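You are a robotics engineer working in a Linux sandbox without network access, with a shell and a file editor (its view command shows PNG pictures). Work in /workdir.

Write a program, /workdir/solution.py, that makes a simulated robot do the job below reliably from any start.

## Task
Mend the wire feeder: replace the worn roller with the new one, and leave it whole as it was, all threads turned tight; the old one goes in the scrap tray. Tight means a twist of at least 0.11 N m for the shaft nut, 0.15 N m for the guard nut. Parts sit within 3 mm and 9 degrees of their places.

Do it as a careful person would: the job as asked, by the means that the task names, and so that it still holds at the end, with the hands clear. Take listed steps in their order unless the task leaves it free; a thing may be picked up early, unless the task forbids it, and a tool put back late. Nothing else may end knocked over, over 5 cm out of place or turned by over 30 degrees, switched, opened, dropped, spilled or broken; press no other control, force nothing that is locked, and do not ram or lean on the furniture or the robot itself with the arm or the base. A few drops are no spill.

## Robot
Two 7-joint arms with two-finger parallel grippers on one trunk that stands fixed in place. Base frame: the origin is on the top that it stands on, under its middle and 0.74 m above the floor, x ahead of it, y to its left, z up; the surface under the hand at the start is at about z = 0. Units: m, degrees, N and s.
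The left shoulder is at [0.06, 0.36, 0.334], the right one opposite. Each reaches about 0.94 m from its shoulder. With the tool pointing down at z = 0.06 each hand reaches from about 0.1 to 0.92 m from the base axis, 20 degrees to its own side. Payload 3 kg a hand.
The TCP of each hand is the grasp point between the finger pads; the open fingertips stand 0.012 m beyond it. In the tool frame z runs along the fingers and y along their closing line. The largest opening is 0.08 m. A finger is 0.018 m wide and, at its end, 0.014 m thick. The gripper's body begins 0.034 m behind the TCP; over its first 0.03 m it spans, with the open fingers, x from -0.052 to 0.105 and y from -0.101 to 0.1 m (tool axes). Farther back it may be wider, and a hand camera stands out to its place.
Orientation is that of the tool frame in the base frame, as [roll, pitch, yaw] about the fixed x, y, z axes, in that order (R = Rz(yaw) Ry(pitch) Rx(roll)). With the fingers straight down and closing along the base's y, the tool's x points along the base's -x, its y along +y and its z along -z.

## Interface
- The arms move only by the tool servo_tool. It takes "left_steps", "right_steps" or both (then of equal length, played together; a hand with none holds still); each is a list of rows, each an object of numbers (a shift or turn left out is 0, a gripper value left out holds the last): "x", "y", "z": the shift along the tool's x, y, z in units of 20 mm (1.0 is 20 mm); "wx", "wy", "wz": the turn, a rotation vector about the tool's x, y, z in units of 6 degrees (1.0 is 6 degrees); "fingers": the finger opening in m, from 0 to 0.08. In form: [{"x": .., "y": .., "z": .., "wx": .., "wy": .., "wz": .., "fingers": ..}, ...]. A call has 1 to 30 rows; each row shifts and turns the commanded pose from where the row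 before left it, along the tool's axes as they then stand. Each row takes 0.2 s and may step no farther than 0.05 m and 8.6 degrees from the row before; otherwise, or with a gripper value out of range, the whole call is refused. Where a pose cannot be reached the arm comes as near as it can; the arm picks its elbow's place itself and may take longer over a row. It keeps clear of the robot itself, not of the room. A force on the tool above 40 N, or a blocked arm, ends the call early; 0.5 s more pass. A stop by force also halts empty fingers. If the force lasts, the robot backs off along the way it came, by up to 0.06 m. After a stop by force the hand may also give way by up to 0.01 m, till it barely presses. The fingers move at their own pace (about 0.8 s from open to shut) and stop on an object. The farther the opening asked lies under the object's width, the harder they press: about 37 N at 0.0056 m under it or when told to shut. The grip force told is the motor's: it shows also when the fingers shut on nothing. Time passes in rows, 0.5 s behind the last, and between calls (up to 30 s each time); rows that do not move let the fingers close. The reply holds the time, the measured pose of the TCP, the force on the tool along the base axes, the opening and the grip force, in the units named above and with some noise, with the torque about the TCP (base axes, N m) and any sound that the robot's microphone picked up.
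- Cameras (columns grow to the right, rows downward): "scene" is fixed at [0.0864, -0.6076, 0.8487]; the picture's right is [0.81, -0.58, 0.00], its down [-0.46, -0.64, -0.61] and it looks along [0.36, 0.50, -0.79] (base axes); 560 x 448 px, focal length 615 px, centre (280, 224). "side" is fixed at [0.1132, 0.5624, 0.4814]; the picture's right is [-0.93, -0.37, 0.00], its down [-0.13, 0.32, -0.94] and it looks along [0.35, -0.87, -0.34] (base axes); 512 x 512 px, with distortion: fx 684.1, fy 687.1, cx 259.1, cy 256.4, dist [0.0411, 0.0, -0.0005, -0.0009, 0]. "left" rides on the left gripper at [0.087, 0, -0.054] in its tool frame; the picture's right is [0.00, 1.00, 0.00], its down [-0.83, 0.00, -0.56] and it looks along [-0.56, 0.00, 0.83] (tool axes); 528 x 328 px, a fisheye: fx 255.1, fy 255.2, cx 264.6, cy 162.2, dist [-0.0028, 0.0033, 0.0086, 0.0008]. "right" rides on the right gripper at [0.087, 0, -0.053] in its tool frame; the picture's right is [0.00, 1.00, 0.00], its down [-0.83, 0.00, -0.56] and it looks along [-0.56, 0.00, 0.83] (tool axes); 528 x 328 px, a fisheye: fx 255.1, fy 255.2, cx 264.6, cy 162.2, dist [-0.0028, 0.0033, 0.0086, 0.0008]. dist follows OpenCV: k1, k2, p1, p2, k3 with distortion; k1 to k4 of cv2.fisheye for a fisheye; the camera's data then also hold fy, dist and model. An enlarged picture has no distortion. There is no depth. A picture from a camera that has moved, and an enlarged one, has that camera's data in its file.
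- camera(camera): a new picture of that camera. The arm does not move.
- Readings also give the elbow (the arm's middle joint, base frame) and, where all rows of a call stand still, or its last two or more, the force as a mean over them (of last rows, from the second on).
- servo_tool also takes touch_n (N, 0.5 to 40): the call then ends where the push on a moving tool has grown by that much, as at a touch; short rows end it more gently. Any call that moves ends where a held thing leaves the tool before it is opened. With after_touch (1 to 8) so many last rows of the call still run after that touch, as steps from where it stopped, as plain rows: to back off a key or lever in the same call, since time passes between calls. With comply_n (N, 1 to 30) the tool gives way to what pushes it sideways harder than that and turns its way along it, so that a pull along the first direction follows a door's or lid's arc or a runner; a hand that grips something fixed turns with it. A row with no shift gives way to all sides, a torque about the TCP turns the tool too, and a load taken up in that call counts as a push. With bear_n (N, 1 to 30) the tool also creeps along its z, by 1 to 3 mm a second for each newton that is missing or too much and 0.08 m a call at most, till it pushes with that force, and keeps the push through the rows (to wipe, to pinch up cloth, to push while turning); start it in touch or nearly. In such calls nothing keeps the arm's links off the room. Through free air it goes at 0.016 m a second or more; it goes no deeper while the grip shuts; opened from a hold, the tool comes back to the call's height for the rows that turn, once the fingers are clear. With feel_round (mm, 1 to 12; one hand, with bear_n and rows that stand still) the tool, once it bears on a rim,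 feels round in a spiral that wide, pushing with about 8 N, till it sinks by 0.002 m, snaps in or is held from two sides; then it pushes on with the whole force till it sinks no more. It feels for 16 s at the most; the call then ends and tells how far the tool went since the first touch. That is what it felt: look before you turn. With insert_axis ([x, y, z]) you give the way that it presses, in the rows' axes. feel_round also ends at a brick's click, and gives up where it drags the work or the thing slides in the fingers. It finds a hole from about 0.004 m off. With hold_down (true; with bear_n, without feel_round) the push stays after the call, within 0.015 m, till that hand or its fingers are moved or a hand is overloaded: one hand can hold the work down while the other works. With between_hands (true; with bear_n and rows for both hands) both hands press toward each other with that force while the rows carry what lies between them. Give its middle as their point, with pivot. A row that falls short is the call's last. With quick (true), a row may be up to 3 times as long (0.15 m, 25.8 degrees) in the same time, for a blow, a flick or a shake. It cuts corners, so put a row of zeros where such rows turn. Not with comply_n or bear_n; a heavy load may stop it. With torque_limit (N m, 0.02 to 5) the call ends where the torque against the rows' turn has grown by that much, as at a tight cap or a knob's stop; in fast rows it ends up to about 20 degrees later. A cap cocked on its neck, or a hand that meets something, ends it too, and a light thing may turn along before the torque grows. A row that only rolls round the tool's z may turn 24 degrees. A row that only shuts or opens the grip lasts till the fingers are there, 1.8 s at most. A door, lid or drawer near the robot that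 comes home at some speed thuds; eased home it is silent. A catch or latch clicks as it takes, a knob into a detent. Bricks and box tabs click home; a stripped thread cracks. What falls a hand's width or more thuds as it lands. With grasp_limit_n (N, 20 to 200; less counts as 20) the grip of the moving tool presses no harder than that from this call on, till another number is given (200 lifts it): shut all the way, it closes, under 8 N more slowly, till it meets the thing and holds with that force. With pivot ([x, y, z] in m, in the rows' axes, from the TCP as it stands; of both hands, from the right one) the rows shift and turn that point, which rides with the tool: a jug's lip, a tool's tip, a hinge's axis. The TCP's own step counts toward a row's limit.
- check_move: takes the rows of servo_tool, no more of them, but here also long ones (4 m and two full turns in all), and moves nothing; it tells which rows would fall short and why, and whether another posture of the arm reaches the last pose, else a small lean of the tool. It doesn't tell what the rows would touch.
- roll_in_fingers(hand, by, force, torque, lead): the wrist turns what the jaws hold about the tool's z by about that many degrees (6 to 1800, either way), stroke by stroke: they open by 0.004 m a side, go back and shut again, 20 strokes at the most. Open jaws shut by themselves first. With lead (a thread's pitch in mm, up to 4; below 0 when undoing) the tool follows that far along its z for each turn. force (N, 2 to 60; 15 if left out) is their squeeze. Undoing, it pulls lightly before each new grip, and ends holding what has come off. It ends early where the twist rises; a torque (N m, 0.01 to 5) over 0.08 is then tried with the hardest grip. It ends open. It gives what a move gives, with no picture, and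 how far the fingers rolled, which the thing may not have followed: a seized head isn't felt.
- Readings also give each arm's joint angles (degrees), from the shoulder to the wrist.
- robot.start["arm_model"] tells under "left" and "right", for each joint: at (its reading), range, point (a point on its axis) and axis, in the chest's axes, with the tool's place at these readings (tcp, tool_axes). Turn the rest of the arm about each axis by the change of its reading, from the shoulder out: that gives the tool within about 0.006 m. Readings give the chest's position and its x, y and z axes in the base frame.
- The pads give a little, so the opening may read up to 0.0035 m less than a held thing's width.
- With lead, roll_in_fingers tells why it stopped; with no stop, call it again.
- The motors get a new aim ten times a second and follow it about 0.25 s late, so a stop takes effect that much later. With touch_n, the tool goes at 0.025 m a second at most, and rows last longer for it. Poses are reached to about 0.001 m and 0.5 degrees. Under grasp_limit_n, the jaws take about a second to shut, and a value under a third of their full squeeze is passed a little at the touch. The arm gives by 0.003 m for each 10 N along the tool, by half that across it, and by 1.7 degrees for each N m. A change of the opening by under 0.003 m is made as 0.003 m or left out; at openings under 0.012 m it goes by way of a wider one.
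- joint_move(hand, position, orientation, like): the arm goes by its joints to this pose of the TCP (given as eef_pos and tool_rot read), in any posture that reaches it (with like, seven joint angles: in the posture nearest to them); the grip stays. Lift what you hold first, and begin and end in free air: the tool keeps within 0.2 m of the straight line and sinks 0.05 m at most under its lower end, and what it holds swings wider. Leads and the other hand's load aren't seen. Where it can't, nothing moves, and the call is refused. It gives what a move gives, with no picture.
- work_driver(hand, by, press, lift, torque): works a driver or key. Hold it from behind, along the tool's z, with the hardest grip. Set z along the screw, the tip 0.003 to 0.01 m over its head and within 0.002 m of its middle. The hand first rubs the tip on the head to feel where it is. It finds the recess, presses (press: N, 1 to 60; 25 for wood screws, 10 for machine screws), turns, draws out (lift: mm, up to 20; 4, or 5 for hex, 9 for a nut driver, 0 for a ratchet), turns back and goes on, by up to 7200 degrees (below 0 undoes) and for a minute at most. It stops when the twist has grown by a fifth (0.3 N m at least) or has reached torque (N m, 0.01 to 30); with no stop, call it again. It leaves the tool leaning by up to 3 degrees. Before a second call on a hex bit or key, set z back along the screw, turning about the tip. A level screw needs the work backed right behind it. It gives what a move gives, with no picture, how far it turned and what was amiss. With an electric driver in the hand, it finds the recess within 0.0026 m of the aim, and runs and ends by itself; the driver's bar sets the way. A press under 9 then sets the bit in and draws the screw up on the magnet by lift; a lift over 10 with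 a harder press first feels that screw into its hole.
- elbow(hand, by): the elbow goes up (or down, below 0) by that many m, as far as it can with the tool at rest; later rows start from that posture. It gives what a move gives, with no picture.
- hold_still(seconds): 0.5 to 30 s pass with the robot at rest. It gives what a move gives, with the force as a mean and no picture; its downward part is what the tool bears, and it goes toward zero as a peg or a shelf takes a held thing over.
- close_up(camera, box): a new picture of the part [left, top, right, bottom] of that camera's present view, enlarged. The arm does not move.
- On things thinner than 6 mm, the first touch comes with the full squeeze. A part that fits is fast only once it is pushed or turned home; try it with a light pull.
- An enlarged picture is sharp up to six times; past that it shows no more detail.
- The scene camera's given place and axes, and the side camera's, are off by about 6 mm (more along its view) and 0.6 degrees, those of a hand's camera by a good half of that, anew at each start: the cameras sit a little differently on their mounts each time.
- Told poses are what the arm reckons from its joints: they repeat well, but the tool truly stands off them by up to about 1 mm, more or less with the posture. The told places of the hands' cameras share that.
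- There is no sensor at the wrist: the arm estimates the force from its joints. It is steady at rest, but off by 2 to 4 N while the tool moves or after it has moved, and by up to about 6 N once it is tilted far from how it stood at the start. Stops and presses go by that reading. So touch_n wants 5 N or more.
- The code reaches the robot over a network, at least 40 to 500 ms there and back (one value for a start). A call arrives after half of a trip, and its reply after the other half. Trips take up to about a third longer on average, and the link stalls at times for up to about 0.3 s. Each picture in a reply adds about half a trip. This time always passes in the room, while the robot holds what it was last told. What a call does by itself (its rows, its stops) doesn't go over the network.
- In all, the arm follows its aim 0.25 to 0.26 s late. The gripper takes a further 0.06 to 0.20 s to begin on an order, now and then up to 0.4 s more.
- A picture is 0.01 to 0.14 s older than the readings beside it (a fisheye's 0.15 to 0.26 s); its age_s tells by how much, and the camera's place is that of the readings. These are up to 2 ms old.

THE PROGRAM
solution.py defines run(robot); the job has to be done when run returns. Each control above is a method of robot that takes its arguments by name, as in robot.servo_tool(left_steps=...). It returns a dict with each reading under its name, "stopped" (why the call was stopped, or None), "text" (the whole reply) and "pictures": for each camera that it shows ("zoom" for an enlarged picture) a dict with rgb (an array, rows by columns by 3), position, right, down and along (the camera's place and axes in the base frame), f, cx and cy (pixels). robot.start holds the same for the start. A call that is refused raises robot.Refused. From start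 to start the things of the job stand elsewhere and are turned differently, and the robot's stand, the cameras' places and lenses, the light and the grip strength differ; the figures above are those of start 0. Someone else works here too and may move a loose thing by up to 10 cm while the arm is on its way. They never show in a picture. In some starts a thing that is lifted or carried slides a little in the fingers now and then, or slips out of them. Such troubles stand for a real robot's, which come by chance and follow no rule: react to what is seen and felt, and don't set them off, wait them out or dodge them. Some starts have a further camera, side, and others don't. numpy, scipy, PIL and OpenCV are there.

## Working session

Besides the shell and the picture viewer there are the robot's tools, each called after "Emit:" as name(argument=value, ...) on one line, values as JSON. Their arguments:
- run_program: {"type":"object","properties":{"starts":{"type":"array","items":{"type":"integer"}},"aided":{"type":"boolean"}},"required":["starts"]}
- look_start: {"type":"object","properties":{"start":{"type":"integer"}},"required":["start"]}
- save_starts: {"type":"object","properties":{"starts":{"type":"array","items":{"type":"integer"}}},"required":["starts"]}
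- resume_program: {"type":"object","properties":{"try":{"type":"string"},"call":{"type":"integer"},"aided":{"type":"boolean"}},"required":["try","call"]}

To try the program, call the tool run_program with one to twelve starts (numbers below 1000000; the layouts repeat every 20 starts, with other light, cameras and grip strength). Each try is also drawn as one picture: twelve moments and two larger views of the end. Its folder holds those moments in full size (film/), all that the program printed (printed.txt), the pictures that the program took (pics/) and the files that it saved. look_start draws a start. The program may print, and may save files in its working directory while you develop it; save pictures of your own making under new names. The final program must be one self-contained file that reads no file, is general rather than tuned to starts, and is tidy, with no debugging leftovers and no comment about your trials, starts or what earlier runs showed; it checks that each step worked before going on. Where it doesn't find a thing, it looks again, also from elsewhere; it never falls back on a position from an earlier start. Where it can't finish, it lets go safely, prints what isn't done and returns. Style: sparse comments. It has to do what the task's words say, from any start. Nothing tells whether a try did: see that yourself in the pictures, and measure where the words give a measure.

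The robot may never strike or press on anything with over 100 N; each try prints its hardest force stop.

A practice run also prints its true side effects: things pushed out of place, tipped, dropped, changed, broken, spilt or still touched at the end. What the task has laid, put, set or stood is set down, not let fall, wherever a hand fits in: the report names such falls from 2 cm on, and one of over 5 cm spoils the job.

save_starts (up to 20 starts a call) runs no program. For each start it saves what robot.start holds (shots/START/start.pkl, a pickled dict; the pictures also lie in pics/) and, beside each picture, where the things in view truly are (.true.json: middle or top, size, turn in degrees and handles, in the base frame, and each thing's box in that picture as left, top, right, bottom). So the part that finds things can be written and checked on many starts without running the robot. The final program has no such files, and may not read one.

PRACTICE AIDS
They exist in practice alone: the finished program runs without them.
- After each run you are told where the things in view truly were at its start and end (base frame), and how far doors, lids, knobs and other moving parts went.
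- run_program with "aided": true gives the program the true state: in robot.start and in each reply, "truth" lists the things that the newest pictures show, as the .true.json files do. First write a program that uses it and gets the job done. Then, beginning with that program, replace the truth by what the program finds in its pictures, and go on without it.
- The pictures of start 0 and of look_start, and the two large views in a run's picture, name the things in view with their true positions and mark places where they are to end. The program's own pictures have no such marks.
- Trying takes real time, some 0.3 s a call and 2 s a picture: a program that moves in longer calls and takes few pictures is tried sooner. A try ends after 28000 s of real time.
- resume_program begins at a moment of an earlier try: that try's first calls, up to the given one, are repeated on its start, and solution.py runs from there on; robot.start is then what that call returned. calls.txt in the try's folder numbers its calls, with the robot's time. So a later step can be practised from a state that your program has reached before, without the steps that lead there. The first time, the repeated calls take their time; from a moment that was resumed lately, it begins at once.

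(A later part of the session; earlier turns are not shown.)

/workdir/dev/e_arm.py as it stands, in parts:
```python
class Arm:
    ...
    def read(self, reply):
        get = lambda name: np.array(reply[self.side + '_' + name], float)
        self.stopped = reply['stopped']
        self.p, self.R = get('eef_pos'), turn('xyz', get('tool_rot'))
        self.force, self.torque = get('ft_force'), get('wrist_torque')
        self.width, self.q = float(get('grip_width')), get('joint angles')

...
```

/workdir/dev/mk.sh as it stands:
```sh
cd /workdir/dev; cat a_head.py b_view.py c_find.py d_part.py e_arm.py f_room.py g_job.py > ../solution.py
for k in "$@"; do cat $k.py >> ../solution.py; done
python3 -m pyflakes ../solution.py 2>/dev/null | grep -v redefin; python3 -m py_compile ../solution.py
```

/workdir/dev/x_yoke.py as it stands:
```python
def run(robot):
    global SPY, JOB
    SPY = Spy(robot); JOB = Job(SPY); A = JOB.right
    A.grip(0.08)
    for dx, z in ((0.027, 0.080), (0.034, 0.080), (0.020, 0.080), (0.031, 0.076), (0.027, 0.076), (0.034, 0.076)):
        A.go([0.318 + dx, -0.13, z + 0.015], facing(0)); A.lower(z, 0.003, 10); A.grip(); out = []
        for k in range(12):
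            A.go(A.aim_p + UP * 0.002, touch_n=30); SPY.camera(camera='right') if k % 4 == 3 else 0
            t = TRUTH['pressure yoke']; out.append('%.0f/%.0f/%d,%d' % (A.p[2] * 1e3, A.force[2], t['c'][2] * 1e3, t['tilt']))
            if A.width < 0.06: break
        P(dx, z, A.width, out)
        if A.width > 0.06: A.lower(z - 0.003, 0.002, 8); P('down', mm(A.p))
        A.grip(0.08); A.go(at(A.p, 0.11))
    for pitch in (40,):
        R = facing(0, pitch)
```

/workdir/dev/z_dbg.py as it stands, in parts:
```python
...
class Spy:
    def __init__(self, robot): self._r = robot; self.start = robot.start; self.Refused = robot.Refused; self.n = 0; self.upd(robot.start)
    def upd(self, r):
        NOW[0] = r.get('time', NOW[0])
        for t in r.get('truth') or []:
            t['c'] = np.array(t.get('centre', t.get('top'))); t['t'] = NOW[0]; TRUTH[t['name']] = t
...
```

View /workdir/m1.png

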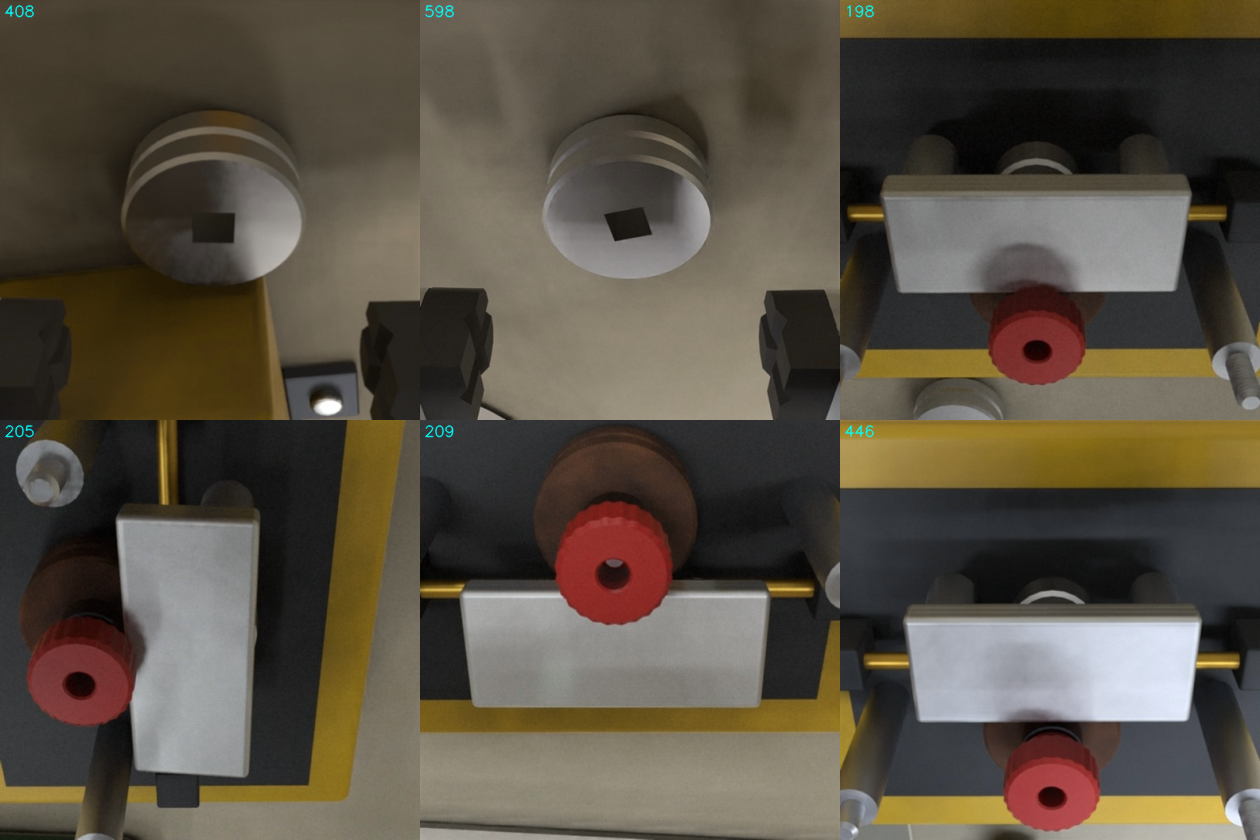

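Emit:
resume_program(try="026_start12", call=100, aided=true)

```text
start 12: the program crashed; ended at 162 s after 0 calls; force stops 0; side effects: none; picture: runs/027_start12/film.png
truly, at the start (base frame, m): new roller middle [0.435, -0.098, 0.008], turned -123.0 degrees; shaft collar middle [0.318, -0.13, 0.069], turned -90.0 degrees; pressure yoke middle [0.345, -0.13, 0.06], turned -90.0 degrees; roller guard middle [0.318, -0.13, 0.106], turned -90.0 degrees; shaft nut middle [0.318, -0.13, 0.082], turned -90.0 degrees; guard nut middle [0.318, -0.178, 0.109], turned -90.0 degrees; worn roller middle [0.318, -0.13, 0.057], turned -90.0 degrees; scrap top [0.35, -0.344, 0.004], turned -93.0 degrees; feeder leaflet middle [0.588, -0.113, 0.133], turned -89.0 degrees; scrap tray middle [0.35, -0.344, 0.015], turned -93.0 degrees; spool nut middle [0.33, 0.0, 0.098], turned -90.0 degrees; wire spool middle [0.33, 0.0, 0.068], turned -90.0 degrees
truly, at the end (base frame, m): new roller middle [0.435, -0.098, 0.008], turned -123.0 degrees; shaft collar middle [0.318, -0.13, 0.069], turned -90.0 degrees; pressure yoke middle [0.345, -0.13, 0.06], turned -90.0 degrees; roller guard middle [0.178, -0.043, 0.011], turned 0.0 degrees; shaft nut middle [0.318, -0.13, 0.082], turned -90.0 degrees; guard nut middle [0.21, -0.114, 0.01], turned -127.0 degrees; worn roller middle [0.318, -0.13, 0.057], turned -90.0 degrees; scrap top [0.35, -0.344, 0.004], turned -93.0 degrees; wire spool middle [0.33, 0.0, 0.068], turned -90.0 degrees; spool nut middle [0.33, 0.0, 0.098], turned -90.0 degrees; scrap tray middle [0.35, -0.344, 0.015], turned -93.0 degrees; feeder leaflet middle [0.588, -0.113, 0.133], turned -89.0 degrees; spoon leaf middle [0.275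, 0.332, 0.034], turned -90.0 degrees; stem parts board middle [0.325, 0.315, 0.011], turned -90.0 degrees; centre disc middle [0.425, 0.27, 0.014], turned 90.0 degrees; spoon leaf middle [0.345, 0.332, 0.034], turned -90.0 degrees
Traceback (most recent call last):
  File "solution.py", line 1176, in run
    SPY = Spy(robot); JOB = Job(SPY); A = JOB.right
                            ~~~^^^^^
  File "solution.py", line 628, in __init__
    self.left, self.right = Arm(robot, 'left'), Arm(robot, 'right')
                            ~~~^^^^^^^^^^^^^^^
  File "solution.py", line 405, in __init__
    self.lens = robot.start['pictures'][side]
                ~~~~~~~~~~~~~~~~~~~~~~~^^^^^^
KeyError: 'left'
```

```bash
cd /workdir && grep -v lower runs/027_start12/log.txt | cut -c1-300
```

```text
(no output)
```

```bash
cd /workdir && python3 - <<'E'
s=open('dev/z_dbg.py').read()
s=s.replace("self.n = 0; self.upd(robot.start)","""self.n = 0; self.upd(robot.start)
    def fill(self):
        for side in ('left', 'right'): self.start['pictures'].setdefault(side, dict(f=255.1, cx=264.6, cy=162.2, rgb=np.zeros((328, 528, 3))))
        return self""").replace("SPY = Spy(robot);","SPY = Spy(robot).fill();")
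open('dev/z_dbg.py','w').write(s)
E
sed -i 's/SPY = Spy(robot);/SPY = Spy(robot).fill();/' dev/x_yoke.py; bash dev/mk.sh z_dbg x_yoke
```

```text
(no output)
```

Emit:
resume_program(try="026_start12", call=100, aided=true)

```text
start 12: the program ran to its end; ended at 272 s after 126 calls; force stops 0; side effects: none; picture: runs/028_start12/film.png
truly, at the start (base frame, m): new roller middle [0.435, -0.098, 0.008], turned -123.0 degrees; shaft collar middle [0.318, -0.13, 0.069], turned -90.0 degrees; pressure yoke middle [0.345, -0.13, 0.06], turned -90.0 degrees; roller guard middle [0.318, -0.13, 0.106], turned -90.0 degrees; shaft nut middle [0.318, -0.13, 0.082], turned -90.0 degrees; guard nut middle [0.318, -0.178, 0.109], turned -90.0 degrees; worn roller middle [0.318, -0.13, 0.057], turned -90.0 degrees; scrap top [0.35, -0.344, 0.004], turned -93.0 degrees; feeder leaflet middle [0.588, -0.113, 0.133], turned -89.0 degrees; scrap tray middle [0.35, -0.344, 0.015], turned -93.0 degrees; spool nut middle [0.33, 0.0, 0.098], turned -90.0 degrees; wire spool middle [0.33, 0.0, 0.068], turned -90.0 degrees
truly, at the end (base frame, m): new roller middle [0.435, -0.098, 0.008], turned -123.0 degrees; shaft collar middle [0.318, -0.13, 0.069], turned -90.0 degrees; pressure yoke middle [0.345, -0.13, 0.06], turned -90.0 degrees; roller guard middle [0.178, -0.043, 0.011], turned 0.0 degrees; shaft nut middle [0.318, -0.13, 0.082], turned -90.0 degrees; guard nut middle [0.21, -0.114, 0.01], turned -127.0 degrees; worn roller middle [0.318, -0.13, 0.057], turned -90.0 degrees; scrap top [0.35, -0.344, 0.004], turned -93.0 degrees; spool nut middle [0.33, 0.0, 0.098], turned -90.0 degrees; wire spool middle [0.33, 0.0, 0.068], turned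 -90.0 degrees; feeder leaflet middle [0.588, -0.113, 0.133], turned -89.0 degrees; scrap tray middle [0.35, -0.344, 0.015], turned -93.0 degrees; stem sleeve middle [0.215, 0.26, 0.028], turned 90.0 degrees; stem sleeve middle [0.215, 0.315, 0.028], turned 90.0 degrees; spoon leaf middle [0.275, 0.332, 0.034], turned -90.0 degrees; stem parts board middle [0.325, 0.315, 0.011], turned -90.0 degrees
```

```bash
cd /workdir && grep -v lower runs/028_start12/log.txt | cut -c1-300
```

```text
 175.6  0.027 0.08 0.0694 ['82/-1/62,0', '84/-1/64,0', '86/-1/66,0', '88/-3/68,0', '90/-3/70,0', '92/-1/72,0', '94/-2/74,0', '96/-2/76,0', '98/-2/78,0', '100/-2/80,0', '101/-1/82,0', '104/-2/84,0']
 177.4  down [ 344.8 -129.6   96.3]
 192.8  0.034 0.08 0.0694 ['82/-2/62,0', '84/-2/64,0', '86/-3/66,0', '87/-2/68,0', '90/-1/70,0', '91/-3/72,0', '94/-3/74,0', '95/-2/76,0', '97/-2/78,0', '100/-2/80,0', '102/-1/82,0', '104/0/84,0']
 196.4  down [ 352.5 -130.3   79.8]
 211.3  0.02 0.08 0.0694 ['82/0/61,0', '84/-0/63,0', '86/-0/66,0', '88/-1/67,0', '90/-1/70,0', '92/-1/71,0', '94/-2/74,0', '96/-2/75,0', '98/-2/78,0', '100/-1/79,0', '102/-0/81,0', '104/-1/83,0']
 214.9  down [ 338.7 -130.3   80.5]
 230.9     #81 servo_tool STOP stopped in row 1 (right hand): the held thing left the tool; the commanded pose is now the measured one
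 230.9  0.031 0.076 0.0 ['78/-1/62,0', '80/-2/63,0', '81/-3/65,0', '82/-11/66,2', '82/-19/66,2', '83/-24/66,4', '84/-27/67,6', '85/-28/67,6', '87/-28/67,7', '90/-27/67,7', '94/-18/67,7', '100/0/60,0']
 246.8  0.027 0.076 0.0694 ['78/-0/62,0', '80/-1/64,0', '82/-1/66,0', '84/-1/68,0', '86/-1/70,0', '88/-1/72,0', '90/-1/74,0', '92/-1/77,0', '95/-0/79,0', '96/-1/80,0', '98/-2/82,0', '100/-2/84,0']
 250.5  down [ 345.2 -130.4   76.1]
 266.0  0.034 0.076 0.0694 ['78/-2/62,0', '80/-2/64,0', '82/-1/66,0', '84/-0/68,0', '86/-1/70,0', '88/-2/72,0', '90/-2/74,0', '92/-2/76,0', '94/-1/78,0', '96/-0/80,0', '98/-1/82,0', '100/-2/84,0']
 269.5  down [ 352.1 -129.9   76.2]
```

```bash
cd /workdir; ls; ls dev dev/t; wc -l dev/*.py; cat dev/mk.sh; cat dev/a_head.py dev/b_view.py
```

```text
__pycache__
dev
lst.py
m1.png
m2.png
pics
runs
shots
solution.py
start0
dev:
a_head.py
b_view.py
c_find.py
d_part.py
e_arm.py
f_room.py
g_job.py
kin.py
lib.py
lm.py
mk.sh
mont.py
old
t
x_yoke.py
z_dbg.py

dev/t:
common.py
v1.py
v2.py
v3.py
v4.py
v5.py
  104 dev/a_head.py
   57 dev/b_view.py
  169 dev/c_find.py
   63 dev/d_part.py
  152 dev/e_arm.py
   78 dev/f_room.py
  465 dev/g_job.py
   53 dev/kin.py
   92 dev/lib.py
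   13 dev/lm.py
   14 dev/mont.py
   15 dev/x_yoke.py
   88 dev/z_dbg.py
 1363 total
cd /workdir/dev; cat a_head.py b_view.py c_find.py d_part.py e_arm.py f_room.py g_job.py > ../solution.py
for k in "$@"; do cat $k.py >> ../solution.py; done
python3 -m pyflakes ../solution.py 2>/dev/null | grep -v redefin; python3 -m py_compile ../solution.py
"""Replaces the wire feeder's worn roller. The left hand works; the right one holds the yoke."""
import cv2
import numpy as np
from scipy.ndimage import distance_transform_edt, gaussian_filter1d
from scipy.optimize import least_squares
from scipy.spatial.transform import Rotation

DOWN = np.diag([-1.0, 1.0, -1.0])
UP = np.array([0.0, 0.0, 1.0])
EYE = np.array([0.087, 0.0, -0.0535])
GAZE = np.array([-0.5613, 0.0, 0.8276])
PINCH = 0.006
TRAVEL = 0.17
GRIP = 40
STROKE = 240
PULL = 0.004
THREAD = 0.006
LEAD = 0.001

WORK = (0.35, -0.15)
CELL = 0.004
OVERVIEWS = (((0.22, -0.15, 0.33), 0), ((0.33, 0.0, 0.33), -90), ((0.38, -0.15, 0.33), -180))
REST = {'left': (0.25, 0.10, 0.32), 'right': (0.30, -0.62, 0.38)}
TRAY = (0.055, 0.045)

# The feeder's measures, from the foot of its shaft, with y toward the spool.
DECK = 0.0453
CASE = ((0.012, 0.0555), (0.0635, 0.1335))
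PLATE = ((0.012, -0.0049), (0.0496, 0.0645))
SPOOL = (0.012, 0.13)
FITTINGS = [  # centre, half sides, rounding, top
    (CASE[0], (0.011, 0.155), 0.0, 0.008),
    (SPOOL, (0, 0), 0.049, 0.091), (SPOOL, (0, 0), 0.016, 0.107),
    ((0, 0), (0, 0), 0.009, 0.049), ((0, 0), (0.004, 0.004), 0.0, 0.063), ((0, 0), (0, 0), 0.003, 0.083),
    ((0, -0.048), (0, 0), 0.003, 0.111), ((0, 0.048), (0, 0), 0.003, 0.104)]
for way in (-1, 1):
    FITTINGS += [((0, 0.048 * way), (0, 0), 0.006, 0.095), ((0.035, 0.026 * way), (0, 0), 0.003, 0.063),
                 ((0.0195, 0.058 * way), (0.006, 0.005), 0.0, 0.063), ((0.0195, 0.036 * way), (0, 0.018), 0.002, 0.059)]


class Slipped(Exception):
    """The part isn't in the fingers."""


class Stuck(Exception):
    """A step can't be done."""


def turn(axis, deg):
    return Rotation.from_euler(axis, deg, degrees=True).as_matrix()


def facing(yaw, pitch=0.0):
    """Tool pointing down; a pitch above 0 lifts the camera's side."""
    return turn('z', yaw) @ turn('y', pitch) @ DOWN


def wrap(a, period=360.0):
    return (a + period / 2) % period - period / 2


def heading(R):
    return wrap(np.degrees(np.arctan2(R[1, 1], R[0, 1])) - 90)


def pitch_of(R):
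    return np.degrees(np.arcsin(R[2, 0]))


def angle(A, B):
    return np.degrees(Rotation.from_matrix(A.T @ B).magnitude())


def at(p, z):
    return np.array([p[0], p[1], z], float)


def apart(a, b):
    return np.linalg.norm(np.asarray(a)[..., :2] - np.asarray(b)[:2], axis=-1)


def ramp(v, lo, hi):
    return np.clip((v - lo) / (hi - lo), 0, 1)


def grid(centre, half, res, z):
    t = np.arange(-round(half / res), round(half / res) + 1) * res
    return np.stack(np.broadcast_arrays(centre[0] + t[:, None], centre[1] + t, z), -1)


def slab(points, centre, half, yaw=0.0):
    """Level distance to a rectangle, below 0 inside it."""
    c, s = np.cos(np.radians(yaw)), np.sin(np.radians(yaw))
    x, y = points[..., 0] - centre[0], points[..., 1] - centre[1]
    u, v = np.abs(c * x + s * y) - half[0], np.abs(c * y - s * x) - half[1]
    return np.hypot(np.maximum(u, 0), np.maximum(v, 0)) + np.minimum(np.maximum(u, v), 0)


MAP = grid(WORK, 0.5, CELL, 0.0)


def on_map(layer, points):
    cell = np.clip(np.round((points[..., :2] - MAP[0, 0, :2]) / CELL).astype(int), 0, len(MAP) - 1)
    return layer[cell[..., 0], cell[..., 1]]


def tones(rgb):
    """Redness, blueness and brightness of colours that are given against the table's."""
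    r, g, b = np.moveaxis(rgb + 0.03, -1, 0)
    return np.log(r / g), np.log(b / g), rgb.mean(-1)


class View:
    """A hand camera's picture; fix is the camera's shift and turn on its mount, in tool axes."""

    def __init__(self, pic, tool, opening, fix, white):
        self.pic, self.tool, self.opening = pic, tool, opening
        self.rgb = (pic['rgb'] / white).astype(np.float32)
        self.mount(fix)

    def mount(self, fix):
        told = np.array([self.pic['right'], self.pic['down'], self.pic['along']]).T
        self.p = np.array(self.pic['position']) + self.tool @ fix[:3]
        self.R = Rotation.from_rotvec(self.tool @ fix[3:]).as_matrix() @ told

    def project(self, points):
        pic = self.pic
        x, y, z = np.moveaxis((points - self.p) @ self.R, -1, 0)
        if pic.get('model') == 'fisheye':
            r = np.hypot(x, y) + 1e-9
            a = np.minimum(np.arctan2(r, z), 1.3)
            k = a * np.polyval([*pic['dist'][::-1], 1], a * a) / r
        else:
            k = 1 / np.maximum(z, 1e-3)
        return np.stack([pic['cx'] + pic['f'] * k * x, pic['cy'] + pic.get('fy', pic['f']) * k * y], -1)

    def behind_hand(self, points):
        d = (points - self.p) @ self.tool
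        hidden = d @ GAZE < 0.52 * np.linalg.norm(d, axis=-1)
        for x in (0.011, -0.011):
            k = (x - EYE[0]) / np.minimum(d[..., 0], -1e-6)
            y, z = np.abs(k * d[..., 1]) - self.opening / 2, EYE[2] + k * d[..., 2]
            hidden |= (z < 0.016) & (y > -0.003) & (y < 0.035) | (z < -0.026)
        return hidden

    def sample(self, points):
        """The colours at a grid of points, and which of the points are in sight."""
        uv = self.project(points).astype(np.float32)
        h, w = self.rgb.shape[:2]
        seen = (uv > 1).all(-1) & (uv < [w - 2, h - 2]).all(-1) & ~self.behind_hand(points)
        return cv2.remap(self.rgb, uv, None, cv2.INTER_LINEAR), seen

    def trace(self, points, normals, reach, tone):
        """Where the tone rises most steeply along each normal, and by how much it does."""
        t = np.linspace(-reach, reach, 61)
        rgb, seen = self.sample(points[:, None] + t[:, None] * normals[:, None])
        rise = gaussian_filter1d(tone(rgb), 2.0, axis=1, order=1, mode='nearest')
        row, k = np.arange(len(points)), rise[:, 1:-1].argmax(1) + 1
        a, b, c = rise[row, k - 1], rise[row, k], rise[row, k + 1]
        shift = t[k] + (t[1] - t[0]) * np.clip((c - a) / (2 * (2 * b - a - c) + 1e-9), -1, 1)
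        return points + shift[:, None] * normals, 5 * b * seen.all(1)
```

```bash
cd /workdir; cat dev/c_find.py dev/d_part.py
```

```text
def yellow(rgb):
    red, blue, _ = tones(rgb)
    return ramp(-blue, 0.3, 0.6) * ramp(red, 0.62, 0.45) * ramp(red, -0.1, 0.05)


def green(rgb):
    return ramp(-tones(rgb)[0], 0.15, 0.35)


def crimson(rgb):
    red, blue, _ = tones(rgb)
    return ramp(red + blue, 0.3, 0.7) * ramp(red, 0.2, 0.5)


def rust(rgb):
    red, blue, _ = tones(rgb)
    return ramp(red, 0.15, 0.35) * ramp(blue, -0.7, -0.5)


def black(rgb):
    red, blue, light = tones(rgb)
    return ramp(light + 0.5 * np.maximum(np.abs(red), -blue) - 0.6 * np.clip(blue, 0, 0.3), 0.5, 0.25)


def steel(rgb):
    red, blue, light = tones(rgb)
    return ramp(blue, 0.04, 0.13) * ramp(light, 0.5, 0.8)


def blend(views, points, tone, unseen=0.0):
    total, count = 0.0, 0
    for view in views:
        rgb, seen = view.sample(points)
        total, count = total + tone(rgb) * seen, count + seen
    return np.where(count > 0, total / np.maximum(count, 1), unseen).astype(np.float32)


def share(mask):
    return (mask / max(mask.sum(), 1)).astype(np.float32)


def best_match(image, points, stencils, allowed=1.0):
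    """Score, place and key of the best among (key, stencil) pairs."""
    best = (-np.inf, None, None)
    for key, stencil in stencils:
        score = cv2.filter2D(image, -1, stencil, borderType=cv2.BORDER_CONSTANT) * allowed
        cell = np.unravel_index(score.argmax(), score.shape)
        if score[cell] > best[0]:
            best = (float(score[cell]), points[cell], key)
    return best


def find_feeder(views):
    """Score, foot of the shaft and heading of the feeder, roughly."""
    points, local = grid(WORK, 0.42, 0.004, DECK), grid((0, 0), 0.2, 0.004, 0)

    def stencil(yaw):
        q = local @ turn('z', yaw)
        box, deck = slab(q, *CASE), slab(q, *PLATE)
        spool = np.linalg.norm(q[..., :2] - SPOOL, axis=-1)
        frame = (box < 0) & (deck > 0) & (spool > 0.055)
        return share(frame) - 0.5 * share(deck < 0) - 0.25 * share(spool < 0.035) - 0.25 * share((box > 0) & (box < 0.025))

    image = blend(views, points, yellow)
    yaw = best_match(image, points, ((a, stencil(a)) for a in range(-180, 180, 6)))[2]
    score, p, yaw = best_match(image, points, ((a, stencil(a)) for a in range(yaw - 5, yaw + 6)))
    return score, at(p, 0), yaw


def fit_deck(views, shaft, yaw, fix):
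    """Fits the feeder's place and the camera's mount to the deck's edges; gives the share that fits."""
    centre, half = np.array(PLATE[0]), np.array(PLATE[1])
    normals = np.repeat([[1, 0], [-1, 0], [0, 1], [0, -1]], 24, axis=0)
    along = np.tile(np.linspace(-0.9, 0.9, 24), 4)[:, None] * normals[:, ::-1]
    rim = np.c_[centre + half * (normals + along), np.full(96, DECK)]
    normals = np.c_[normals, np.zeros(96)]
    x = np.r_[shaft[:2], np.radians(yaw), fix]
    pose = lambda x: (at(x, 0), turn('z', np.degrees(x[2])))

    def misses(x):
        p, R = pose(x)
        out = []
        for view, rays, used in sights:
            view.mount(x[3:])
            d = rays @ view.R.T
            hit = view.p + d * ((DECK - view.p[2]) / d[:, 2:])
            out.append((((hit - p) @ R - rim[used]) * normals[used]).sum(1))
        return np.concatenate(out)

    for reach, noise in ((0.011, 0.004), (0.008, 0.002), (0.005, 0.0007), (0.003, 0.0003)):
        p, R = pose(x)
        sights = []
        for view in views:
            view.mount(x[3:])
            found, step = view.trace(p + rim @ R.T, normals @ R.T, reach, lambda c: c[..., 1] - c[..., 2] / 1.17)
            used = step > 0.04
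            sights.append((view, ((found - view.p) @ view.R)[used], used))
        soften = lambda e: np.sign(e) * np.sqrt(np.log1p(e * e))
        prior = [0.003] * 3 + [0.006] * 3
        x = least_squares(lambda x: np.r_[0.5 * soften(misses(x) / noise), x[3:] / prior], x, x_scale=0.001).x
    return (np.abs(misses(x)) < 0.001).sum() / (96 * len(views)), at(x, 0), np.degrees(x[2]), x[3:]


def find_tray(views, near, span):
    points, local = grid(near, span + 0.08, 0.002, 0.022), grid((0, 0), 0.09, 0.002, 0)

    def stencil(yaw):
        d = slab(local, (0, 0), TRAY, yaw)
        return share(d < 0) - 0.5 * share((d > 0) & (d < 0.015))

    score, p, yaw = best_match(blend(views, points, green, 0.3), points, ((a, stencil(a)) for a in range(0, 180, 4)))
    return score, at(p, 0), yaw


def table_map(views):
    """Which cells of the map show bare table in at least one of the views."""
    bare = np.zeros(MAP.shape[:2], np.uint8)
    for view in views:
        rgb, seen = view.sample(MAP)
        red, blue, light = tones(cv2.GaussianBlur(rgb, (0, 0), 1.0))
        plain = seen & (np.abs(red) < 0.07) & (blue < 0.07) & (blue > -0.12) & (light > 0.45)
        bare |= cv2.morphologyEx(plain.astype(np.uint8), cv2.MORPH_OPEN, np.ones((5, 5), np.uint8))
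    _, labels, stats, _ = cv2.connectedComponentsWithStats(bare, connectivity=4)
    return labels == 1 + stats[1:, cv2.CC_STAT_AREA].argmax()


def shadow(view, solids, centre, half, res):
    """Which cells of a level grid the solids cover, as the view sees them."""
    n = round(half / res)
    mask = np.zeros((2 * n + 1, 2 * n + 1), np.uint8)
    for solid in solids:
        q = view.p + (solid - view.p) * ((centre[2] - view.p[2]) / (solid[:, 2:] - view.p[2]))
        corners = np.round(((q - centre)[:, 1::-1] / res + n) * 16).astype(np.int32)
        cv2.fillConvexPoly(mask, cv2.convexHull(corners), 1, shift=4)
    return mask > 0


def match_outline(view, part, near, span, turns, res, allowed=None):
    """Score, foot and turn of the part's outline where it fits best, resting at near's height."""
    centre = near + UP * part.height / 2
    half = part.reach + 0.006
    points = grid(centre, span + half, res, centre[2])

    def stencil(R):
        mask = shadow(view, part.placed(near + UP * part.lift(R), R), centre, half, res)
        return share(mask) - share(~mask & (distance_transform_edt(~mask) * res < 0.003))

    allowed = (apart(points, near) <= span) & (True if allowed is None else allowed(points))
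    image = blend([view], points, part.tone, 0.4)
    score, p, R = best_match(image, points, ((R, stencil(R)) for R in turns), allowed)
    return score, at(p, near[2] + part.lift(R)), R


def match_square(view, top, span):
    """Contrast, middle and heading of a roller's square hole."""
    points, local = grid(top, span + 0.012, 0.0002, top[2]), grid((0, 0), 0.011, 0.0002, 0)

    def stencil(yaw):
        d = slab(local, (0, 0), (0.0045, 0.0045), yaw)
        return share((d < 0) & (d > -0.0025)) - share((d > 0) & (d < 0.0025))

    image = blend([view], points, lambda rgb: -np.log(rgb.mean(-1) + 0.1))
    level = np.median(image[apart(points, top) < 0.015])
    image = ramp(image - level, 0.1, 0.45).astype(np.float32)
    allowed = apart(points, top) <= span
    yaw = best_match(image, points, ((a, stencil(a)) for a in range(0, 90, 6)), allowed)[2]
    return best_match(image, points, ((a, stencil(a)) for a in range(yaw - 5, yaw + 6)), allowed)


def drum(radius, lo, hi):
    a = np.radians(np.arange(0, 360, 15))
    return np.array([(radius * np.cos(k), radius * np.sin(k), z) for k in a for z in (lo, hi)])


def block(x, y, lo, hi):
    return np.array([(i, j, z) for i in (-x, x) for j in (-y, y) for z in (lo, hi)])


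class Part:
    """A part and where it is. Its frame stands at its foot; the jaws pinch it at its waist."""

    def __init__(self, name, solids, tone, width, waist, seat, tip, plan=None, tight=None):
        self.name, self.solids, self.tone, self.width, self.waist = name, solids, tone, width, waist
        self.seat, self.tip, self.plan, self.tight = np.array(seat, float), tip, plan, tight
        self.points = np.concatenate(solids)
        self.height = self.points[:, 2].max()
        self.radius = apart(self.points, (0, 0)).max()
        self.reach = np.hypot(self.radius, self.height)
        self.state, self.p, self.R = 'seated', None, np.eye(3)
        self.offset = self.twist = None

    def placed(self, p, R):
        return [p + solid @ R.T for solid in self.solids]

    def lift(self, R):
        """How far the foot lies over the lowest point."""
        return 0.0 if R[2, 2] > 0.999 else -(self.points @ R[2]).min()

    def middle(self):
        return self.p + self.R[:, 2] * self.waist


def make_parts():
    roller = [drum(0.019, 0, 0.016)]
    return (
        Part('guard nut', [drum(0.0068, 0, 0.007), drum(0.0118, 0.007, 0.019)], yellow, 0.0235, 0.0138, (0, -0.048, 0.099), 0.111, tight=0.15),
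        Part('guard', [block(0.007, 0.014, 0.004, 0.022)], black, 0.0133, 0.015, (0, 0, 0.095), 0.111, (0.028, 0.06)),
        Part('yoke', [block(0.015, 0.035, 0.023, 0.031)], steel, 0.0693, 0.029, (0.027, 0, 0.045), 0.063, (0.015, 0.035)),
        Part('shaft nut', [drum(0.0068, 0, 0.006), drum(0.0113, 0.006, 0.018)], crimson, 0.0226, 0.013, (0, 0, 0.073), 0.083, tight=0.11),
        Part('collar', [drum(0.0078, 0, 0.008)], black, 0.0148, 0.0075, (0, 0, 0.065), 0.083),
        Part('worn roller', roller, rust, 0.0374, 0.013, (0, 0, 0.049), 0.083),
        Part('new roller', roller, steel, 0.0374, 0.013, (0, 0, 0.049), 0.083))


def sheet(x0, x1, y, depth, step=0.006):
    xs, ys = (np.linspace(a, b, int(np.ceil((b - a) / step)) + 1) for a, b in ((x0, x1), (-y, y)))
    return np.array([(i, j, -depth) for i in xs for j in ys])


PALM = np.concatenate([
    sheet(-0.02, 0.02, 0.102, 0.034), sheet(-0.033, 0.033, 0.102, 0.058, 0.011), sheet(-0.035, 0.035, 0.102, 0.1, 0.025),
    sheet(-0.055, 0, 0.021, 0.045), sheet(0.073, 0.108, 0.019, 0.051), sheet(-0.055, 0.11, 0.021, 0.066, 0.011),
    drum(0.055, -0.12, -0.17), drum(0.065, -0.22, -0.28)])


def hand_shape(opening):
    fingers = [(x, way * (opening / 2 + k * np.interp(depth, (0.008, 0.034), (0.0145, 0.027))), -depth)
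               for depth in np.arange(-0.012, 0.034, 0.0075) for x in np.linspace(-0.009, 0.009, 5)
               for k in (0, 0.25, 0.5, 0.75, 1) for way in (-1, 1)]
    return np.concatenate([fingers, PALM])
```

```bash
cd /workdir; cat dev/e_arm.py dev/f_room.py
```

```text
class Arm:
    def __init__(self, robot, side):
        self.robot, self.side = robot, side
        model = robot.start['arm_model'][side]
        chest = np.array(robot.start['chest axes']).T
        self.base = np.array(robot.start['chest position']) + chest @ model['point'][0]
        self.wrist_middle = np.mean(model['range'][6])
        self.shoulder_sense = np.sign((chest @ model['axis'][0])[2])
        self.wrist_sense = np.sign((chest @ model['axis'][6])[2])
        self.lens = robot.start['pictures'][side]
        self.fix, self.white, self.load = np.zeros(6), np.ones(3), None
        self.read(robot.start)
        self.sync()

    def read(self, reply):
        get = lambda name: np.array(reply[self.side + '_' + name], float)
        self.stopped = reply['stopped']
        self.p, self.R = get('eef_pos'), turn('xyz', get('tool_rot'))
        self.force, self.torque = get('ft_force'), get('wrist_torque')
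        self.width, self.q = float(get('grip_width')), get('joint angles')

    def sync(self):
        self.aim_p, self.aim_R = self.p.copy(), self.R.copy()

    def bearing(self, p):
        return np.degrees(np.arctan2(p[1] - self.base[1], p[0] - self.base[0]))

    def wrist_for(self, p, R):
        """The last joint's angle at a pose, with the elbow up."""
        return self.wrist_middle + wrap(self.wrist_sense * (heading(R) - self.bearing(p)) - self.wrist_middle)

    def easy_yaw(self, p):
        return self.bearing(p) + self.wrist_sense * self.wrist_middle

    def rows(self, start, end, step, rate):
        (p0, R0), (p, R) = start, end
        swing = wrap(heading(R) - heading(R0))
        if abs(swing) > 45:
            wrist = self.wrist_sense * (self.wrist_for(p, R) - self.wrist_for(p0, R0))
            swing += 360 * round((wrist + wrap(self.bearing(p) - self.bearing(p0)) - swing) / 360)
        rest = Rotation.from_matrix(R0.T @ turn('z', -swing) @ R).as_rotvec()
        whole = abs(swing) + np.degrees(np.linalg.norm(rest))
        n = int(max(1, np.ceil(np.linalg.norm(p - p0) / step), np.ceil(whole / rate)))
        Rs = [turn('z', swing * i / n) @ R0 @ Rotation.from_rotvec(rest * i / n).as_matrix() for i in range(n + 1)]
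        out = []
        for A, B in zip(Rs, Rs[1:]):
            shift = A.T @ (p - p0) / n / 0.02
            spin = Rotation.from_matrix(A.T @ B).as_rotvec(degrees=True) / 6
            out.append(dict(zip(('x', 'y', 'z', 'wx', 'wy', 'wz'), map(float, [*shift, *spin]))))
        return out

    def reaches(self, *poses):
        way = [(self.aim_p, self.aim_R), *poses]
        rows = [row for a, b in zip(way, way[1:]) for row in self.rows(a, b, 0.15, 40)]
        return 'fall short' not in self.robot.check_move(**{self.side + '_steps': rows})['text']

    def servo(self, rows, **how):
        self.read(self.robot.servo_tool(**{self.side + '_steps': rows}, **how))
        if self.stopped:
            self.sync()
        self.check_load()

    def check_load(self):
        if self.load and not self.holds(self.load):
            part, self.load = self.load, None
            part.state, part.p = 'lost', self.p + self.R @ part.offset
            self.sync()
            raise Slipped(part)

    def holds(self, part):
        return abs(self.width - part.width) < 0.003

    def go(self, p, R=None, step=0.04, fingers=None, **how):
        """Straight to a pose; tells whether the hand got there."""
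        p, R = np.array(p, float), self.aim_R if R is None else R
        rows = self.rows((self.aim_p, self.aim_R), (p, R), step, 8.0)
        if fingers is not None:
            rows[0]['fingers'] = float(fingers)
        for i in range(0, len(rows), 30):
            self.servo(rows[i:i + 30], **how)
            if self.stopped:
                return False
        if np.linalg.norm(self.p - p) > 0.006 or angle(self.R, R) > 3:
            self.sync()
            return False
        # Half of what a free move misses by is taken for drift of the commanded pose.
        trust = 0.0 if how else 0.5
        self.aim_p = p + trust * (self.p - p)
        self.aim_R = R @ Rotation.from_rotvec(trust * Rotation.from_matrix(R.T @ self.R).as_rotvec()).as_matrix()
        return True

    def lower(self, z, step=0.002, touch=5):
        """Down to a height or to a touch; tells whether it touched."""
        return not self.go(at(self.aim_p, z), step=step, touch_n=touch)

    def rise(self, z=TRAVEL):
        if self.p[2] < z - 0.005:
            self.go(at(self.aim_p, z), step=0.02)

    def hover(self, p, R, fingers=None):
        """Over a place by way of free air, with the elbow up."""
        self.rise()
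        p = at(p, max(p[2], TRAVEL))
        there = self.go(p, R, fingers=fingers)
        if not there or abs(self.q[2]) > 35:
            there = self.swing_to(p, R) or there
        return there

    def swing_to(self, p, R):
        like = [self.shoulder_sense * self.bearing(p), 15, 0, 125, 0, 35, self.wrist_for(p, R)]
        try:
            self.read(self.robot.joint_move(
                hand=self.side, position=p.tolist(), like=[float(a) for a in like],
                orientation=Rotation.from_matrix(R).as_euler('xyz', degrees=True).tolist()))
        except self.robot.Refused:
            return False
        self.sync()
        self.check_load()
        return self.go(p, R)

    def grip(self, opening=0.0):
        if opening:
            self.load = None
        self.servo([{'fingers': float(min(opening, 0.08))}], grasp_limit_n=GRIP)

    def roll(self, by, first=()):
        """Turns the tool clockwise, seen from above, after the rows given."""
        n = int(np.ceil(abs(by) / 24))
        self.aim_R = self.aim_R @ turn('z', by)
        self.servo([*first] + [{'wz': by / n / 6}] * n)

    def wait(self, seconds):
        self.read(self.robot.hold_still(seconds=seconds))
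        self.check_load()

    def look(self, target=None, radius=None):
        """A new picture, enlarged around a target where one is given."""
        self.wait(0.5)
        if target is None:
            pic = self.robot.camera(camera=self.side)['pictures'][self.side]
        else:
            d = self.R.T @ (target - self.p) - EYE
            x, y, z = d[1], d @ np.cross(GAZE, [0, 1, 0]), d @ GAZE
            k = self.lens['f'] * np.arctan2(np.hypot(x, y), z) / max(np.hypot(x, y), 1e-9)
            h, w = self.lens['rgb'].shape[:2]
            half = np.clip(self.lens['f'] * np.arctan(radius / np.linalg.norm(d)), 44, h / 2 - 1)
            u, v = np.clip([self.lens['cx'] + k * x, self.lens['cy'] + k * y], half, [w - half, h - half])
            box = [float(a) for a in (u - half, v - half, u + half, v + half)]
            pic = self.robot.close_up(camera=self.side, box=box)['pictures']['zoom']
        return View(pic, self.R, self.width, self.fix, self.white)


class Room:
    """What is known to stand where, as upright prisms and a map of the rest."""

    def __init__(self, arms, parts):
        self.parts = parts
        self.robot_body = [(arm.base, (0, 0), 0, 0.1, 0.4) for arm in arms] + [((0, 0), (0, 0), 0, 0.06, 1.0)]
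        self.shaft = self.yaw = self.tray = self.tray_yaw = self.table = self.unknown = None

    def on_feeder(self, p):
        return self.shaft + turn('z', self.yaw) @ np.r_[p, 0][:3]

    def off_feeder(self, points):
        return slab(points, self.on_feeder(CASE[0]), CASE[1], self.yaw)

    def off_tray(self, points):
        return slab(points, self.tray, TRAY, self.tray_yaw)

    def chart(self, bare):
        """Whatever hides the table is taken to rise steeply from its outline."""
        known = (self.off_feeder(MAP) < 0.03) | (self.off_tray(MAP) < 0.025)
        other = cv2.morphologyEx((~bare & ~known).astype(np.uint8), cv2.MORPH_OPEN, np.ones((15, 15), np.uint8)) > 0
        self.table = distance_transform_edt(~other) * CELL
        beyond_edge = MAP[..., 1] < np.percentile(MAP[bare][:, 1], 0.5)
        self.unknown = np.minimum(2.0 * CELL * distance_transform_edt(other & ~beyond_edge), 0.28)

    def prisms(self, skip):
        out = [(self.on_feeder(c), half, self.yaw, r, top) for c, half, r, top in FITTINGS] + self.robot_body
        for k in range(4):
            yaw, (a, b) = self.tray_yaw + 90 * k, TRAY[::-1] if k % 2 else TRAY
            out.append((self.tray + turn('z', yaw) @ [a - 0.0015, 0, 0], (0.0015, b), yaw, 0.0, 0.031))
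        for part in self.parts:
            if part is skip or part.state not in ('seated', 'loose'):
                continue
            top = (part.p + part.points @ part.R.T)[:, 2].max()
            if part.plan:
                out.append((part.p, part.plan, heading(part.R), 0.0, top))
            else:
                out.append((part.middle(), (0, 0), 0, part.radius, top))
        return out

    def gap(self, points, prisms):
        """How near the points come to anything; a level floor may be neared more closely."""
        z = points[:, 2]
        gaps = [5 * z, np.maximum(self.off_feeder(points), 5 * (z - DECK))]
        height = on_map(self.unknown, points)
        gaps.append(np.where(height > 0, (z - height) / 2, 1))
        gaps += [np.maximum(slab(points, c, half, yaw) - r, z - top) for c, half, yaw, r, top in prisms]
        return min(g.min() for g in gaps)

    def floor(self, p):
        return DECK if self.off_feeder(p) < 0 else 0.004 if self.off_tray(p) < 0 else 0.0

    def free_spots(self, arm, part):
        """Places on the bare table to set a part down, with its heading there, the best first."""
        points = MAP[::2, ::2].reshape(-1, 3)
        free = np.minimum(on_map(self.table, points), self.off_feeder(points))
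        for c, half, yaw, r, _ in self.prisms(part):
            free = np.minimum(free, slab(points, c, half, yaw) - r)
        layer = cv2.resize(free.reshape(MAP[::2, ::2].shape[:2]), MAP.shape[:2], interpolation=cv2.INTER_NEAREST)
        over = lambda v: np.maximum(v, 0)
        cost = 0.1 * apart(points, self.shaft) + over(apart(points, arm.base) - 0.62) + over(0.38 - apart(points, arm.base))
        cost += over(points[:, 0] - self.shaft[0]) + sum(over(r + 0.19 - apart(points, c)) for c, _, _, r, _ in self.robot_body)
        found = []
        for yaw in (self.yaw, self.yaw + 90) if part.plan else (self.yaw,):
            if part.plan:
                ends = [turn('z', yaw) @ [0, k * (part.plan[1] - part.plan[0]), 0] for k in (-1, 0, 1)]
                space = np.min([on_map(layer, points + e) for e in ends], axis=0) - part.plan[0] + 0.012
            else:
                space = free - part.radius
            total = np.where(space > 0.018, cost + 3 * over(0.042 - space), np.inf)
            for _ in range(8):
                k = total.argmin()
                if np.isfinite(total[k]):
                    found.append((total[k], points[k], yaw))
                total[apart(points, points[k]) < 0.025] = np.inf
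        return [spot[1:] for spot in sorted(found, key=lambda spot: spot[0])]
```

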